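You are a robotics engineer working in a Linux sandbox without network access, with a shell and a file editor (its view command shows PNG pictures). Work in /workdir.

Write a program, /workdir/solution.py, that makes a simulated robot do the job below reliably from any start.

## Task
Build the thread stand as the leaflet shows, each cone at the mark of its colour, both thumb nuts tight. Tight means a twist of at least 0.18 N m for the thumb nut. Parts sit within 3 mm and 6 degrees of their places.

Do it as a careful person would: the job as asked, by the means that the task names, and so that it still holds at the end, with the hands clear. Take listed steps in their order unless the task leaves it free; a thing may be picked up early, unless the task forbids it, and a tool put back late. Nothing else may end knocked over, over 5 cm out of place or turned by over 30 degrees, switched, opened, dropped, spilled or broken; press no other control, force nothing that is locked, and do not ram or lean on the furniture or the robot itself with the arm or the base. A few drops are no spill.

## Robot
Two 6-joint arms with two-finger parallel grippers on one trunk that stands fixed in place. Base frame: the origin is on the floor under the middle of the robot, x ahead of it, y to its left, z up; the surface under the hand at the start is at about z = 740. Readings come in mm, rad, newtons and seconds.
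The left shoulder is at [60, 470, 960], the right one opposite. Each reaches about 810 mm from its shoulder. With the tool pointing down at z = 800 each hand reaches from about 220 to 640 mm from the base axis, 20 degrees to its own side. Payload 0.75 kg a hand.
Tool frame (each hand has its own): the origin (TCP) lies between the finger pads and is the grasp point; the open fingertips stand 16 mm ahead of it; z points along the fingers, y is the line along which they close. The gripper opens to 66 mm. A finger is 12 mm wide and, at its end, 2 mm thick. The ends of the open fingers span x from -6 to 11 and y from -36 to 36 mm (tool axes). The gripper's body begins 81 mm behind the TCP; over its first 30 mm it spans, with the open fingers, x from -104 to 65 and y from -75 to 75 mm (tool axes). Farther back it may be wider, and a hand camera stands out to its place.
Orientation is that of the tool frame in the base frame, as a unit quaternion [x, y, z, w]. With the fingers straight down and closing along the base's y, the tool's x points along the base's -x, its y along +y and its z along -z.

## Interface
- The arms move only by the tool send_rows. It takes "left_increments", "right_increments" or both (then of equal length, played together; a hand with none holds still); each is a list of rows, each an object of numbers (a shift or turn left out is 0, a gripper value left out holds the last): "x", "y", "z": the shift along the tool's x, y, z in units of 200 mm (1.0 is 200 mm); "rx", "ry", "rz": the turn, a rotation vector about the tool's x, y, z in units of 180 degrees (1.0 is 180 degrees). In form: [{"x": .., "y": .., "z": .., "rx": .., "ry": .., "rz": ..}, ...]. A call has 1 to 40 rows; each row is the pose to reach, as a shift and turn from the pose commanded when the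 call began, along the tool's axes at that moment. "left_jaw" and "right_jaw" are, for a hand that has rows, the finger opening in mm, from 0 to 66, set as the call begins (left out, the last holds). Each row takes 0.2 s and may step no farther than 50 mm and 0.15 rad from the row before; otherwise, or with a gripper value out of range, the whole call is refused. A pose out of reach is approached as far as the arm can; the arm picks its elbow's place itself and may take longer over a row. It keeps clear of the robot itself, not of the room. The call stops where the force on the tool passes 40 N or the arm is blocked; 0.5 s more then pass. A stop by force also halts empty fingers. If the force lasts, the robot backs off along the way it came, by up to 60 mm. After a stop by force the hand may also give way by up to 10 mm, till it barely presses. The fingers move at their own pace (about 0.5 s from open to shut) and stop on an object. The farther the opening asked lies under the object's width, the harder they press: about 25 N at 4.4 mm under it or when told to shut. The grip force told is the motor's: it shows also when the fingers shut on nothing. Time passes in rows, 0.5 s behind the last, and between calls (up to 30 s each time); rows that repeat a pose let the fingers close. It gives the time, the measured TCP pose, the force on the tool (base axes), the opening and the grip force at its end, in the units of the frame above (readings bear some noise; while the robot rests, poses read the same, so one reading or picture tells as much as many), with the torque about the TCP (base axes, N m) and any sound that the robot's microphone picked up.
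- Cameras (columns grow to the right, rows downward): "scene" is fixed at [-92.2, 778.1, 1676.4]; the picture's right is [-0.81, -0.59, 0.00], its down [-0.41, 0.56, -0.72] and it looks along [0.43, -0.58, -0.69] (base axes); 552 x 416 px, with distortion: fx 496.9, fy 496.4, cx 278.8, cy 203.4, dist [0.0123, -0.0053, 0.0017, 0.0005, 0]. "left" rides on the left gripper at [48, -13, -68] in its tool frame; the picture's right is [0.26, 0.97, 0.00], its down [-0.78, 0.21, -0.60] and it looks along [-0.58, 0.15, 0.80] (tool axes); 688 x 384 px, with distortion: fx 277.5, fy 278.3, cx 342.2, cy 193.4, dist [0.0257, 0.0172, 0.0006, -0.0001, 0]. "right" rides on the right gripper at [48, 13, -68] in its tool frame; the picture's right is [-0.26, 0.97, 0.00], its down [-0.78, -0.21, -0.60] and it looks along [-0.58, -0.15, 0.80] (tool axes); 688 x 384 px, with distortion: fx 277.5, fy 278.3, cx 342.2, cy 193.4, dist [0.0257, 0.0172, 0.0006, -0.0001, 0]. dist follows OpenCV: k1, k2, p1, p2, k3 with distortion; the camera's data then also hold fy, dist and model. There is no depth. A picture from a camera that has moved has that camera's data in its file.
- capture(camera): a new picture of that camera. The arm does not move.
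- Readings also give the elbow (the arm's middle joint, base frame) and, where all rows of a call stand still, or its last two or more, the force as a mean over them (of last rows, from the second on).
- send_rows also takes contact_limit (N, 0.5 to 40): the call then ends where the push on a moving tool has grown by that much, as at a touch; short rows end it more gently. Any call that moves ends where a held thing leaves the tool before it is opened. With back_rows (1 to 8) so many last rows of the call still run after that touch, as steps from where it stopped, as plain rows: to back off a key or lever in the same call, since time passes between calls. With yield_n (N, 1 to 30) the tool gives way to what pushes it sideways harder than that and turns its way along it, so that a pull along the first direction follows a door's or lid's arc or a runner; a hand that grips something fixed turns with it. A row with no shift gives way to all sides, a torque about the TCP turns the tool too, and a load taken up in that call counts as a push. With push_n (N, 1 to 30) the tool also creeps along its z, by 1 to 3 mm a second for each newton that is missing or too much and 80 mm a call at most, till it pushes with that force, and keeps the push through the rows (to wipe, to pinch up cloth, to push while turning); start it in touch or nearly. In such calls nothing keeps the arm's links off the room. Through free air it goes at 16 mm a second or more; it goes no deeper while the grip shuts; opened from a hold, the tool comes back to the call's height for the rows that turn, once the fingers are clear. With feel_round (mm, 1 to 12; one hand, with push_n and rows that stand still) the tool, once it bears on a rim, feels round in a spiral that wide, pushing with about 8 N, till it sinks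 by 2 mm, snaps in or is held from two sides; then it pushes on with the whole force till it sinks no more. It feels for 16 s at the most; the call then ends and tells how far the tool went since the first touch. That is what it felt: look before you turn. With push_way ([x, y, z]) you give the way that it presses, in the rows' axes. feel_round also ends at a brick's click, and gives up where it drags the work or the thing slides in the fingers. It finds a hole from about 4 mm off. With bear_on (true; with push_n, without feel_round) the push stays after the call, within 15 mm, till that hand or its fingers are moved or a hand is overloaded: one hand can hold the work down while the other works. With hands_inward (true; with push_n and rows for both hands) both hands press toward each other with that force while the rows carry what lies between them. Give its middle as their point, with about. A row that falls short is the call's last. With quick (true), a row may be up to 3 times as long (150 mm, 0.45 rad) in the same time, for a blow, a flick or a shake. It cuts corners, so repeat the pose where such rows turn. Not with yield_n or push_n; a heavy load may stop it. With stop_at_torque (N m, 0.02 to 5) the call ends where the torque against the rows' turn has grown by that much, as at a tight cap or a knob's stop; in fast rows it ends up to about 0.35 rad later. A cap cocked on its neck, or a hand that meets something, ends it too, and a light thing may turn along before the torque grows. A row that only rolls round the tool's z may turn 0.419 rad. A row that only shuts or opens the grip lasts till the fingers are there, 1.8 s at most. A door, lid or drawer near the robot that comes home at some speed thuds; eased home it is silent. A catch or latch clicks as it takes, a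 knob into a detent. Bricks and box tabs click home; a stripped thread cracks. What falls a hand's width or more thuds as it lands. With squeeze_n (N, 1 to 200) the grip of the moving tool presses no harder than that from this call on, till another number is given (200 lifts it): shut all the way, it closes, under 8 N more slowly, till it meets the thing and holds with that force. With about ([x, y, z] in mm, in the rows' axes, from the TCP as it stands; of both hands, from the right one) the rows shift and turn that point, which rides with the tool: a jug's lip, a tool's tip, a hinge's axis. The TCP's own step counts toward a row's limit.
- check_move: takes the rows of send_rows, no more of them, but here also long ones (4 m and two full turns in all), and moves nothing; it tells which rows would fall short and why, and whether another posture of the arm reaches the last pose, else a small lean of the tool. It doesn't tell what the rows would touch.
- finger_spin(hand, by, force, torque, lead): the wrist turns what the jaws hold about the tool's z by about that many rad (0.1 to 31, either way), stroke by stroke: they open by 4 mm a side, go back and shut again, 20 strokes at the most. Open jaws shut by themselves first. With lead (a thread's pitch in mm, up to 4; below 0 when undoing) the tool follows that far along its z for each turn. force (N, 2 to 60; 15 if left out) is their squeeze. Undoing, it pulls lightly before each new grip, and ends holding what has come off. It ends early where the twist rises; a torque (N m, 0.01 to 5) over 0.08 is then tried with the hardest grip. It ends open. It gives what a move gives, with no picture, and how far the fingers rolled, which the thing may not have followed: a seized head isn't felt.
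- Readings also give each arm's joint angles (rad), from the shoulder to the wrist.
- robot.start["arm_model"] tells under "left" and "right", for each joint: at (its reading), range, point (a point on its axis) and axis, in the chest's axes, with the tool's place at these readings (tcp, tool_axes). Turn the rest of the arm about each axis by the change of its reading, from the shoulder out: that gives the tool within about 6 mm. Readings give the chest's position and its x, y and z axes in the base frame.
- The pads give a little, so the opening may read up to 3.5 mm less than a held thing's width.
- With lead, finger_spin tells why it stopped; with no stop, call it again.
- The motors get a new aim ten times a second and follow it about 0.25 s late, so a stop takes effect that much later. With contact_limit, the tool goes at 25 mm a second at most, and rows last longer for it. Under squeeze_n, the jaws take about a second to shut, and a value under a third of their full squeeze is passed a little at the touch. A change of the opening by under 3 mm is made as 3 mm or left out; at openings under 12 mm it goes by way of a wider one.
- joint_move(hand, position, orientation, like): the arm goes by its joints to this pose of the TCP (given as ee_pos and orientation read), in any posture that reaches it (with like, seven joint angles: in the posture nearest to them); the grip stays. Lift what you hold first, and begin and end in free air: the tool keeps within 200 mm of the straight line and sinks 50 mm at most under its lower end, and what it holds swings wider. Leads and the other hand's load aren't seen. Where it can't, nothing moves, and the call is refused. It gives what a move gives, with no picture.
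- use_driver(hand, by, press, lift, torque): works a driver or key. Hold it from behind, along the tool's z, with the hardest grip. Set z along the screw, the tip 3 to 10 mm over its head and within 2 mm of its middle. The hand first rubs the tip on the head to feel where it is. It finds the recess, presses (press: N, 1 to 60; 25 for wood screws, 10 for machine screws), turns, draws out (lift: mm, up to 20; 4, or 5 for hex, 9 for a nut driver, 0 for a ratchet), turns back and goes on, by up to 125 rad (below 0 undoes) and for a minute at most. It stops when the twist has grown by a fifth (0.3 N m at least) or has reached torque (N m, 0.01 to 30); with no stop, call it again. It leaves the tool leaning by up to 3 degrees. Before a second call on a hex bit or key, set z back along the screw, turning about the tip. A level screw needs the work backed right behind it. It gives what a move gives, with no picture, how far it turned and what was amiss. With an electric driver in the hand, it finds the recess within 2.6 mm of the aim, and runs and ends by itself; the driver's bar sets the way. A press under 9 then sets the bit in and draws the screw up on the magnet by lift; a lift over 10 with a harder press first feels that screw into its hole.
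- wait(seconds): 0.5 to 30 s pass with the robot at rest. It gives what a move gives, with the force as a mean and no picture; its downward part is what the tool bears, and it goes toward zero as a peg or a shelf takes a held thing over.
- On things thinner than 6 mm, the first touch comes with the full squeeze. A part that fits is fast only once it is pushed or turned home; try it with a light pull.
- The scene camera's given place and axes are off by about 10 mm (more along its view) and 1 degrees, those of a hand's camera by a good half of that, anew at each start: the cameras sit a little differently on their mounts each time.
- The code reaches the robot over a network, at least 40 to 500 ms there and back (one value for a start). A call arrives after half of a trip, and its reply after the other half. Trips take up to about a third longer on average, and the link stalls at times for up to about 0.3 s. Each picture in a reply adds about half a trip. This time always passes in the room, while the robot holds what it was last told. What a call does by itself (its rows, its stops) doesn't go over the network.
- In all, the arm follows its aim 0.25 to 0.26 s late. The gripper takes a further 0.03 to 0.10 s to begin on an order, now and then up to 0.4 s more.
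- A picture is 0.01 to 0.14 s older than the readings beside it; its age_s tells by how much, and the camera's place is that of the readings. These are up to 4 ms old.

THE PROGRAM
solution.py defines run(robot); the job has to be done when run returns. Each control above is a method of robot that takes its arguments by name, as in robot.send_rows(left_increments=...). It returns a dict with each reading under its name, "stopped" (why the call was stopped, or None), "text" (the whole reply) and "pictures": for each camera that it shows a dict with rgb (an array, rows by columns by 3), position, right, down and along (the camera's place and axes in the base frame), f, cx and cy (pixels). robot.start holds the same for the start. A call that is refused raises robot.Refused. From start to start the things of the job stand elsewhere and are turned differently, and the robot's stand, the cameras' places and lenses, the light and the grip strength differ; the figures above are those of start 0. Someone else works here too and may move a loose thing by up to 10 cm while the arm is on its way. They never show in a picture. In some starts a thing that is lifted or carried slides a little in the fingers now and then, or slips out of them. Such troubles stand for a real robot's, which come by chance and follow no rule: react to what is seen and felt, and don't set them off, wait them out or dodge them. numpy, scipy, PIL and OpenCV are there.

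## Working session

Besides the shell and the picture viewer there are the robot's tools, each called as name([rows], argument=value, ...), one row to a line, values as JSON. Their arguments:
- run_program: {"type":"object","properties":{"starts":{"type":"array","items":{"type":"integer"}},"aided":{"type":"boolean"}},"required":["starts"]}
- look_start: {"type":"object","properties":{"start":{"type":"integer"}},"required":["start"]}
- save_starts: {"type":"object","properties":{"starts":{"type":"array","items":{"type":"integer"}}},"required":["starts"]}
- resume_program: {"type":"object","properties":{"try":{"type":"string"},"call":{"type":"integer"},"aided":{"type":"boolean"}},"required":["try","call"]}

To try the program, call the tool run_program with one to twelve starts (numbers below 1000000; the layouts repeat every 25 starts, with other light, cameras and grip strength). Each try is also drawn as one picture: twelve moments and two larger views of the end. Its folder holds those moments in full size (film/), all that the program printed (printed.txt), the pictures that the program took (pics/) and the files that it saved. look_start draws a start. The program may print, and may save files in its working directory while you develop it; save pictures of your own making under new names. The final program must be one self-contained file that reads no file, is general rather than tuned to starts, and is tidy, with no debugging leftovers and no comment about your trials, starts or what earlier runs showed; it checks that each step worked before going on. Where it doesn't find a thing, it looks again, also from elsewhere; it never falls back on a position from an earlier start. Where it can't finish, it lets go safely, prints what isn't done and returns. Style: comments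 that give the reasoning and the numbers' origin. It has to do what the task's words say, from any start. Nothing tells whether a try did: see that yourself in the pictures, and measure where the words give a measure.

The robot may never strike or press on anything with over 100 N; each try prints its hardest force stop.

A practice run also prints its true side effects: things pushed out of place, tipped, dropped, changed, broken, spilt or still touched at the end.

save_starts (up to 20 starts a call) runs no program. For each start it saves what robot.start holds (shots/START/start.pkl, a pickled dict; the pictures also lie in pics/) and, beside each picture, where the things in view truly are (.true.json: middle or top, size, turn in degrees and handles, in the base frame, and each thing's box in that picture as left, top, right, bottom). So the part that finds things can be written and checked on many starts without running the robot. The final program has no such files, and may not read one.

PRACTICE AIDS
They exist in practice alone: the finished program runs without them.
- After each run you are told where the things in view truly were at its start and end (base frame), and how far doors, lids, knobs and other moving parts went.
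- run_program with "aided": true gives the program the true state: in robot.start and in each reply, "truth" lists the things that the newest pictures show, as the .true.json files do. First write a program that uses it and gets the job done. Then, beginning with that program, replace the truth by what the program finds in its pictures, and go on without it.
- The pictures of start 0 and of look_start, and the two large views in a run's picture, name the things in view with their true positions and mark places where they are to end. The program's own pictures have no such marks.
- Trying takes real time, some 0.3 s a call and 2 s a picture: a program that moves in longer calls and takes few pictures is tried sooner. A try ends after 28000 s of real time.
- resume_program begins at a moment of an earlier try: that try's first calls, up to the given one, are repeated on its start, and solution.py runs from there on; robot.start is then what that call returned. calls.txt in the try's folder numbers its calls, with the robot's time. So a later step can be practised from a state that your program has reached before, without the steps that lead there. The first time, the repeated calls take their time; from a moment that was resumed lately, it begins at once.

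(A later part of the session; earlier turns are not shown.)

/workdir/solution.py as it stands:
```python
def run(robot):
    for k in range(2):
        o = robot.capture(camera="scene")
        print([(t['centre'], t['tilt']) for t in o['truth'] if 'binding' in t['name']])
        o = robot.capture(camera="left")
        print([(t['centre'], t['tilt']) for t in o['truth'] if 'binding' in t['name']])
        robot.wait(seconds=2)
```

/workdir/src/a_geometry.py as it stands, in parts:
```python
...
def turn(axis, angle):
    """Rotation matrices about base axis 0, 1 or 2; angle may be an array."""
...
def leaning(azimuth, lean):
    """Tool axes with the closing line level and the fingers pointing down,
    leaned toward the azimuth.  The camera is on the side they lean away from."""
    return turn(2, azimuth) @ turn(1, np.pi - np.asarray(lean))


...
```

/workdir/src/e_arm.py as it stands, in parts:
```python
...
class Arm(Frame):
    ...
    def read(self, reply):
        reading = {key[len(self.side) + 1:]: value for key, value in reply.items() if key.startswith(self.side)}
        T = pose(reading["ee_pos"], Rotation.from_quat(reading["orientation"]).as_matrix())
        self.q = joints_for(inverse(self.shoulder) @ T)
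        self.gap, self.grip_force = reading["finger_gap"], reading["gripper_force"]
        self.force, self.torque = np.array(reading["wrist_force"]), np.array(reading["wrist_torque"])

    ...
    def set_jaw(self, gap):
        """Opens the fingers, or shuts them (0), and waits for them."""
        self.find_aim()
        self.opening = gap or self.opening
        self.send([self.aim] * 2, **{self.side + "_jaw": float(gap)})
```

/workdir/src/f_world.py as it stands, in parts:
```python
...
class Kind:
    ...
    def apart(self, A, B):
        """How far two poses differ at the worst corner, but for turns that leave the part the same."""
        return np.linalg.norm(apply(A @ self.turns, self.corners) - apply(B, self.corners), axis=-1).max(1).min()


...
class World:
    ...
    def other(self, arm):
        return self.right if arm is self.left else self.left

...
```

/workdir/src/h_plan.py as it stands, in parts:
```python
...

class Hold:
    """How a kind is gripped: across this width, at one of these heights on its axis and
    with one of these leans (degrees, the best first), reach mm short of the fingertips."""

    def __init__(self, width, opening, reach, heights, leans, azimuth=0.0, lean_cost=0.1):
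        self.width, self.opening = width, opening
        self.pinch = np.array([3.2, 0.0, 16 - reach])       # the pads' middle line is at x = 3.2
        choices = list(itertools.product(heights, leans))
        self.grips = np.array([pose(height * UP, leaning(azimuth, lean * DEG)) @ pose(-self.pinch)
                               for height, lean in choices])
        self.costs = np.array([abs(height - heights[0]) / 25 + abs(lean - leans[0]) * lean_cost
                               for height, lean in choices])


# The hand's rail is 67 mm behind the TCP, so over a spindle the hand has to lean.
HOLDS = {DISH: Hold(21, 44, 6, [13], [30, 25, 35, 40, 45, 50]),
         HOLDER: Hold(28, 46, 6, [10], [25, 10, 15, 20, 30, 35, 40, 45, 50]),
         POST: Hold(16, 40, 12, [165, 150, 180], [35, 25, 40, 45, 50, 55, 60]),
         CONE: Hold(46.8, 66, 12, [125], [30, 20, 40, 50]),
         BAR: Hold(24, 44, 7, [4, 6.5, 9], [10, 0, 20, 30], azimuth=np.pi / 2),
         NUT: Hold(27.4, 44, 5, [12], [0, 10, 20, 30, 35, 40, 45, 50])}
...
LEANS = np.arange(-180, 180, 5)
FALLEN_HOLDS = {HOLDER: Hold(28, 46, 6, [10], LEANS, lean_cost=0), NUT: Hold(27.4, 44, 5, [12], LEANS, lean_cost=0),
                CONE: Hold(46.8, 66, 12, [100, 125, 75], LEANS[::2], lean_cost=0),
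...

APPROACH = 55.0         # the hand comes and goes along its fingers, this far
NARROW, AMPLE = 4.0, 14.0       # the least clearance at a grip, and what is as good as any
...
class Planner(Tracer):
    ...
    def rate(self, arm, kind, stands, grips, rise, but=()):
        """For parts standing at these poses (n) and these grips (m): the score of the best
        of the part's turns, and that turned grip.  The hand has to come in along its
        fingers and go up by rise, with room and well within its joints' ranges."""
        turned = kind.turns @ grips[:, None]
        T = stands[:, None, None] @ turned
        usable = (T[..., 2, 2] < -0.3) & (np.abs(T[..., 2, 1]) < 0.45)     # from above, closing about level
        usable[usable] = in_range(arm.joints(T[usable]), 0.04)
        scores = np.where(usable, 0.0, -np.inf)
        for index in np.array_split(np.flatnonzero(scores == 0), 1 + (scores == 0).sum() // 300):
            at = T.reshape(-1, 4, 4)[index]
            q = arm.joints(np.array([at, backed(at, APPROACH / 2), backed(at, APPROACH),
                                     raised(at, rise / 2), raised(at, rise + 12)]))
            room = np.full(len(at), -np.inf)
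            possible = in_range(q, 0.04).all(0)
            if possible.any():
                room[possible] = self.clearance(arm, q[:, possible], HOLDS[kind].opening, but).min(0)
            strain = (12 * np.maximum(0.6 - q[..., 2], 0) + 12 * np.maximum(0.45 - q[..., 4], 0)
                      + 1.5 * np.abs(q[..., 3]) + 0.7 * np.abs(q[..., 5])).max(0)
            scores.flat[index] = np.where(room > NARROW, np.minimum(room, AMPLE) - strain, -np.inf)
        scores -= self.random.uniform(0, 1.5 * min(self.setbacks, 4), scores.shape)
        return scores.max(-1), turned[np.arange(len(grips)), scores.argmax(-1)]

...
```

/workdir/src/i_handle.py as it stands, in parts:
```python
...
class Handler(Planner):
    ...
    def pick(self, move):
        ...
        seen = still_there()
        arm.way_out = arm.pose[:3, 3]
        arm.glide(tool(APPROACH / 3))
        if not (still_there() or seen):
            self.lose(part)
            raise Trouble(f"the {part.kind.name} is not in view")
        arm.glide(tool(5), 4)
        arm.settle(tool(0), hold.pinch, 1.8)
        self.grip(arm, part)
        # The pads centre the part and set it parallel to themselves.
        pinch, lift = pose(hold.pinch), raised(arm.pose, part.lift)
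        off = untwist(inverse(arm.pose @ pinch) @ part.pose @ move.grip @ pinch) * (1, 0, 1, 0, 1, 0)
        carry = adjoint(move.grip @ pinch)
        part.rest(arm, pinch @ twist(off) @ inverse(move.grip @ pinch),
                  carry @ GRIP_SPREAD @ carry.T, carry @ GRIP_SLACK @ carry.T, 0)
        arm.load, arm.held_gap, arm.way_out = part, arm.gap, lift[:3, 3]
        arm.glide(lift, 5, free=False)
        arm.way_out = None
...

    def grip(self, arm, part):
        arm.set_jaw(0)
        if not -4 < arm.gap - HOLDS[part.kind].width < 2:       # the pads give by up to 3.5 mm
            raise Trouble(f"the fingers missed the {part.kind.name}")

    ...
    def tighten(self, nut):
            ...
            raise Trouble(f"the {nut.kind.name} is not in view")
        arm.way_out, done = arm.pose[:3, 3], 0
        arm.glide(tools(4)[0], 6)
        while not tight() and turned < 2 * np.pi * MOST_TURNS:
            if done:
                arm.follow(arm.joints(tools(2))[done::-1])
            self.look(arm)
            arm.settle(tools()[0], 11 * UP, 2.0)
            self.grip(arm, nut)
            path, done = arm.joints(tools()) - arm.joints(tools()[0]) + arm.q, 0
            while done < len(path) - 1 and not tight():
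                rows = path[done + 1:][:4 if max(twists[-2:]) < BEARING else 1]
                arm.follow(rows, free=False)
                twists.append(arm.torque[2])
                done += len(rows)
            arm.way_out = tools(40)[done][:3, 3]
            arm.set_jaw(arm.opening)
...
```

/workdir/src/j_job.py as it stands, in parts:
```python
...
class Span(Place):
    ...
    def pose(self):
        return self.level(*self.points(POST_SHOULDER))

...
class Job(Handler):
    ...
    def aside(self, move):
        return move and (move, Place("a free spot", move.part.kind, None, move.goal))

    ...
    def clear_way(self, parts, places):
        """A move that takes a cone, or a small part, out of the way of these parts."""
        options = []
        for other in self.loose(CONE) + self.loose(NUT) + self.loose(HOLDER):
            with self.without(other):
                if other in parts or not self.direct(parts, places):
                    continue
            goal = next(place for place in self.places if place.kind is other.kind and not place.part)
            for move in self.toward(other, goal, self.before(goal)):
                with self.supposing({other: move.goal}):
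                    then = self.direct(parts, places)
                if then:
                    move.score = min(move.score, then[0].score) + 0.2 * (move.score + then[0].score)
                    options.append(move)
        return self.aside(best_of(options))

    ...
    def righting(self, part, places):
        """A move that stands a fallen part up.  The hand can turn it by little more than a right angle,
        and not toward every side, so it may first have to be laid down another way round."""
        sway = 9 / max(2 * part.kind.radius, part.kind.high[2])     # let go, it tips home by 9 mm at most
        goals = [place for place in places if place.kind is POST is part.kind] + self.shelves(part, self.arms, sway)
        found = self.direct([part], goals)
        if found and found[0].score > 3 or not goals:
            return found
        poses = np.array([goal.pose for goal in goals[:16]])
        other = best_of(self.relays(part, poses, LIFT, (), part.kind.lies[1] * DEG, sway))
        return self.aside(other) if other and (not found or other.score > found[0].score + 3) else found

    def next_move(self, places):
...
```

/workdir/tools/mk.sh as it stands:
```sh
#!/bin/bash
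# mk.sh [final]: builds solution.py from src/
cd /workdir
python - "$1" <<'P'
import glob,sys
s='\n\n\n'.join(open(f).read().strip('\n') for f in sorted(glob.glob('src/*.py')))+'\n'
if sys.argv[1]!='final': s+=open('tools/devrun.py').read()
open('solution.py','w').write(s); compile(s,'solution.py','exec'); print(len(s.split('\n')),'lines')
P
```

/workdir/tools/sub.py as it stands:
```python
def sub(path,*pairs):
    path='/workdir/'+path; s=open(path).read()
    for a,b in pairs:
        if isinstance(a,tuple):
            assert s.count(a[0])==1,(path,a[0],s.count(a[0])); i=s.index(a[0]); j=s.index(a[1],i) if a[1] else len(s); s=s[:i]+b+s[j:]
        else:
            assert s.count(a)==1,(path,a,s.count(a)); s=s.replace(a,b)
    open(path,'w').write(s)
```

```bash
cd /workdir; export OMP_NUM_THREADS=1; python - <<'E'
exec(open('/workdir/tools/sub.py').read())
sub('src/h_plan.py',
 (('class Hold:','# The hand\'s rail is 67'),'''class Hold:
    """How a kind is gripped: across this width, at one of these heights on its axis and with one of
    these leans (degrees, the best first), reach mm short of the fingertips.  A short part that
    lies against something can also be taken by its two ends, which are length apart."""

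    def __init__(self, width, opening, reach, heights, leans, azimuth=0.0, lean_cost=0.1, length=None):
        self.width, self.length, self.opening = width, length, opening
        self.pinch = np.array([3.2, 0.0, 16 - reach])       # the pads' middle line is at x = 3.2
        choices = [(pose(height * UP, leaning(azimuth, lean * DEG)),
                    abs(height - heights[0]) / 25 + abs(lean - leans[0]) * lean_cost)
                   for height, lean in itertools.product(heights, leans)]
        choices += [(pose(length / 2 * UP, turn(0, way * np.pi / 2)), 1.0) for way in (1, -1) if length]
        self.grips, self.costs = (np.array(column) for column in zip(*choices))
        self.grips = self.grips @ pose(-self.pinch)


'''),
 ('POST: Hold(16, 40, 12,','POST: Hold(16, 34, 12,'),
 (('FALLEN_HOLDS = {','APPROACH = '),'''FALLEN_HOLDS = {HOLDER: Hold(28, 46, 6, [10], LEANS, lean_cost=0, length=HOLDER_TOP),
                NUT: Hold(27.4, 44, 5, [12], LEANS, lean_cost=0, length=NUT_TOP),
                CONE: Hold(46.8, 66, 12, [100, 125, 75, 50], LEANS[::2], lean_cost=0),
                POST: Hold(16, 34, 3, [130, 160, 100, 190, 70, 40], LEANS[::2], lean_cost=0)}

'''),
 ('np.abs(T[..., 2, 1]) < 0.45)','np.abs(T[..., 2, 1]) < 0.62)'),
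 ('''            scores.flat[index] = np.where(room > NARROW, np.minimum(room, AMPLE) - strain, -np.inf)''',
  '''            strain += 8 * at[:, 2, 1] ** 2      # the first finger to touch would push the part up or down
            scores.flat[index] = np.where(room > NARROW, np.minimum(room, AMPLE) - strain, -np.inf)'''))
sub('src/i_handle.py',
 ('''        self.grip(arm, part)
        # The pads''','''        self.grip(arm, part, hold.length if abs(move.grip[2, 1]) > 0.9 else hold.width)
        # The pads'''),
 ('''    def grip(self, arm, part):
        arm.set_jaw(0)
        if not -4 < arm.gap - HOLDS[part.kind].width < 2:''','''    def grip(self, arm, part, width):
        arm.set_jaw(0)
        if not -4 < arm.gap - width < 2:'''),
 ('self.grip(arm, nut)','self.grip(arm, nut, HOLDS[NUT].width)'))
sub('src/j_job.py',
 ('''        """A move that takes a cone, or a small part, out of the way of these parts."""''','''        """A move that takes a cone, or a small part, out of the way of these parts to these places."""'''),
 ('''        return self.aside(other) if other and (not found or other.score > found[0].score + 3) else found
''','''        if not found and (not other or other.score < 0):
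            found = self.clear_way([part], goals[:16])
        return self.aside(other) if other and (not found or other.score > found[0].score + 3) else found
'''))
E
grep -h STUCK /tmp/f*.txt | cut -c1-60 | head; ls /tmp/*.txt
```

```text
2.7 nut [512.  70. 749.] t180 ax157 STUCK  pL35>35:13 pL35>3
10.5 holder [505.  -7. 753.] t98 ax-97 STUCK  hL25>25:12 FAI
10.18 nut [573. -41. 754.] t90 ax-58 STUCK  FAIL FAIL 12s
13.19 nut [606. -24. 754.] t90 ax-53 STUCK  FAIL FAIL 11s
/tmp/a.txt
/tmp/b.txt
/tmp/fa.txt
/tmp/fb.txt
```

```bash
cd /workdir; export OMP_NUM_THREADS=1; (timeout 560 python tools/offfix.py x 0.9 1.9 1.10 3.8 4.11 5.9 5.11 5.12 2.7 10.5 > /tmp/fa.txt 2>&1 &); timeout 560 python tools/offfix.py x 11.10 12.11 14.11 16.9 5.14 10.14 14.12 15.11 10.18 13.19 > /tmp/fb.txt 2>&1; sleep 20; cat /tmp/fa.txt /tmp/fb.txt | cut -c1-260
```

```text
0.9 post [678. 289. 748.] t90 ax-6 ok  pL40>40:9 (pfL20>18:-24 t92@623,311) (pfL20>20:5 t90@613,356) pfL20>70:6 pL35>35:10 7s
1.9 post [486. 330. 766.] t99 ax169 ok  (cL20>20:6 t0@574,202) pfL44>70:4 53s
1.10 post [661. 368. 763.] t97 ax69 STUCK  FAIL FAIL 1s
3.8 post [591. -21. 748.] t90 ax-87 STUCK  pL35>35:10 FAIL FAIL 2s
4.11 post [656. 290. 766.] t100 ax33 ok  (pfL21>30:-18 t90@569,51) (pfL10>8:9 t92@453,302) pfL30>60:10 pL35>35:10 8s
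5.9 post [583. 113. 748.] t90 ax-119 STUCK  pL35>35:10 FAIL FAIL 2s
5.11 post [618. 157. 748.] t90 ax-99 STUCK  FAIL FAIL 1s
5.12 post [469. 275. 764.] t90 ax180 ok  (pfL21>12:8 t92@547,153) pfL30>60:12 pL35>35:10 3s
11.10 post [505. 108. 760.] t88 ax-96 ok  pL45>45:8 (pfL36>28:-32 t92@315,-196) (pfL40>40:-0 t90@627,354) pfL20>70:4 pL35>35:10 11s
12.11 post [575. 135. 763.] t99 ax-100 STUCK  (pfL32>39:-19 t91@547,68) (pfL40>39:-16 t91@576,-9) (pfL30>28:-15 t92@580,-20) (pfL30>30:-15 t90@581,54) (pfL30>29:-18 t91@559,94) (pfL30>29:-15 t91@554,33) (pfL30>29:-17 t91@582,6) (pfL30>28:-15 t92@588,55) (pfL30
14.11 post [468. 288. 748.] t90 ax-177 ok  (pfL10>12:8 t92@532,131) pfL20>70:11 3s
16.9 post [507. 279. 751.] t90 ax87 STUCK  pL40>40:9 FAIL FAIL 5s
5.14 cone [567. 530. 771.] t99 ax67 ok  (cfL18>8:7 t102@495,421) (cfL29>69:10 t1@324,496) 27s
10.14 cone [581. 509. 772.] t99 ax94 STUCK  FAIL FAIL 26s
14.12 cone [364. 551. 786.] t90 ax85 ok  (cfL10>15:5 t99@583,135) (cfL33>69:11 t1@282,407) 17s
15.11 cone [222. 526. 743.] t116 ax100 STUCK  FAIL FAIL 27s
10.18 nut [573. -41. 754.] t90 ax-58 STUCK  FAIL FAIL 12s
13.19 nut [606. -24. 754.] t90 ax-53 ok  (nfR45>17:10 t98@537,-99) (nfR30>44:12 t17@315,-161) 21s
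```

```bash
cd /workdir; export OMP_NUM_THREADS=1; pkill -f offfix; (timeout 500 python tools/offplan.py 0 3 4 8 10 11 > /tmp/fa.txt 2>&1 &); timeout 500 python tools/offplan.py 12 13 16 5 7 9 > /tmp/fb.txt 2>&1; sleep 15; cat /tmp/fa.txt /tmp/fb.txt | cut -c1-330; tools/mk.sh
```

```text
0: dR30:14 dR30:12 (dR30:12@305,-173) dL30:12 hL25:12 hL20:10 (cL30:14@572,129) hL25:12 (nR30:8@345,-154) pL40:8 pL35:10 cL20:9 cL30:11 cL20:9 bL10:13 nR10:13 (nR20:6@350,-61) nL10:11 107s [ 0.7 25. ] [16.4 47. ]
3: dR30:14 dL30:12 (dR25:12@415,-111) dL30:12 hL25:14 hL25:12 hL25:12 (nL20:11@323,-26) pL35:10 pL35:10 cL30:11 cL20:9 cL20:9 bL10:13 nL0:14 nR20:12 50s [ 0.5 23.9] [16.4 47. ]
4: dR30:14 dR30:12 dL30:9 dR30:12 hL25:13 hL25:12 hL40:10 (nR10:11@333,-70) pL40:8 pL35:10 cL30:9 cL20:9 cL30:10 bL10:13 nR0:13 (nR20:10@324,-64) nL10:13 47s [ 0.4 24. ] [16.4 47. ]
8: dR30:14 dR30:12 (dR30:10@287,-201) dL40:10 hL25:13 hR30:12 hL25:12 (nR0:11@269,-45) pL50:7 pL35:10 cL30:11 cL20:10 cL20:9 bL10:13 nL0:14 nR20:11 39s [ 0.4 23.8] [16.4 47. ]
10: dR30:14 dR30:12 (dR30:10@293,-204) dL40:10 hL25:13 hL25:13 hL25:12 (nR10:10@266,-80) pL50:7 pL35:11 cL30:11 cL20:9 cL20:9 bL10:13 nR0:14 (nR35:8@325,179) nL0:14 74s [ 0.4 23.7] [16.4 47. ]
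11: dR30:14 dR30:12 (dR30:11@289,-174) dL30:12 hL25:13 hR45:5 (cL30:13@573,141) hL30:11 (nR10:12@281,-76) (nR30:10@568,-65) pL45:8 pL35:10 cL30:9 cL30:11 cL20:9 bL10:13 nL0:14 nR20:11 89s [ 0.4 23.6] [16.4 47. ]
12: dR35:12 dR30:12 (dR30:11@305,-189) dL35:11 hL25:13 hL25:12 hL20:5 (nR10:11@273,-71) (nL30:9@295,-171) pL50:6 pL35:10 cL30:10 cL20:10 cL20:9 bL10:12 nL0:14 nR0:13 57s [ 0.3 23.9] [ 0.9 39. ]
13: dR35:13 dL30:12 (dR25:12@418,-117) dL30:12 hL25:14 hL25:12 (cL30:13@575,223) hL30:11 (nR20:11@358,-10) pL35:10 pL35:10 cL30:11 cL20:9 cL20:9 bL10:13 nL0:13 nR35:10 79s [ 0.4 23.5] [ 7.7 39. ]
16: dR35:12 dR30:12 (dR30:9@342,-176) dL40:9 hL25:13 hR25:13 (cL30:15@571,345) hL25:12 (nR20:9@335,-80) pL40:9 pL35:10 cL20:10 cL30:11 cL20:9 bL10:13 nL10:13 nR45:8 65s [ 0.3 23.2] [ 7.7 39. ]
5: dR30:14 dR40:11 (dR30:11@355,-142) dL30:12 hL25:13 hL25:13 hL30:11 (nL20:10@597,386) (nL35:9@372,-158) pL35:10 pL35:10 cL30:11 cL20:9 cL20:9 bL10:13 nL0:14 nR10:13 68s [ 0.3 23.1] [ 7.7 39. ]
7: dR30:14 dL30:12 (dR25:12@414,-101) dL30:12 hL25:14 hL25:13 hL25:12 (nL20:11@358,-72) (nL30:10@427,-114) pL35:10 pL35:10 cL20:10 cL20:10 cL30:10 bL10:13 nL10:13 nR20:12 73s [ 0.3 22.8] [ 7.7 39. ]
9: dR30:13 dR30:12 (dR30:11@310,-172) dL30:12 hL25:14 hL25:13 (hR35:12@551,15) hL25:12 (nR10:12@279,-77) pL45:8 pL35:10 cL30:9 cL30:11 cL20:9 bL10:13 nL0:14 nR10:13 59s [ 0.3 22.8] [ 7.7 43. ]
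2498 lines
```

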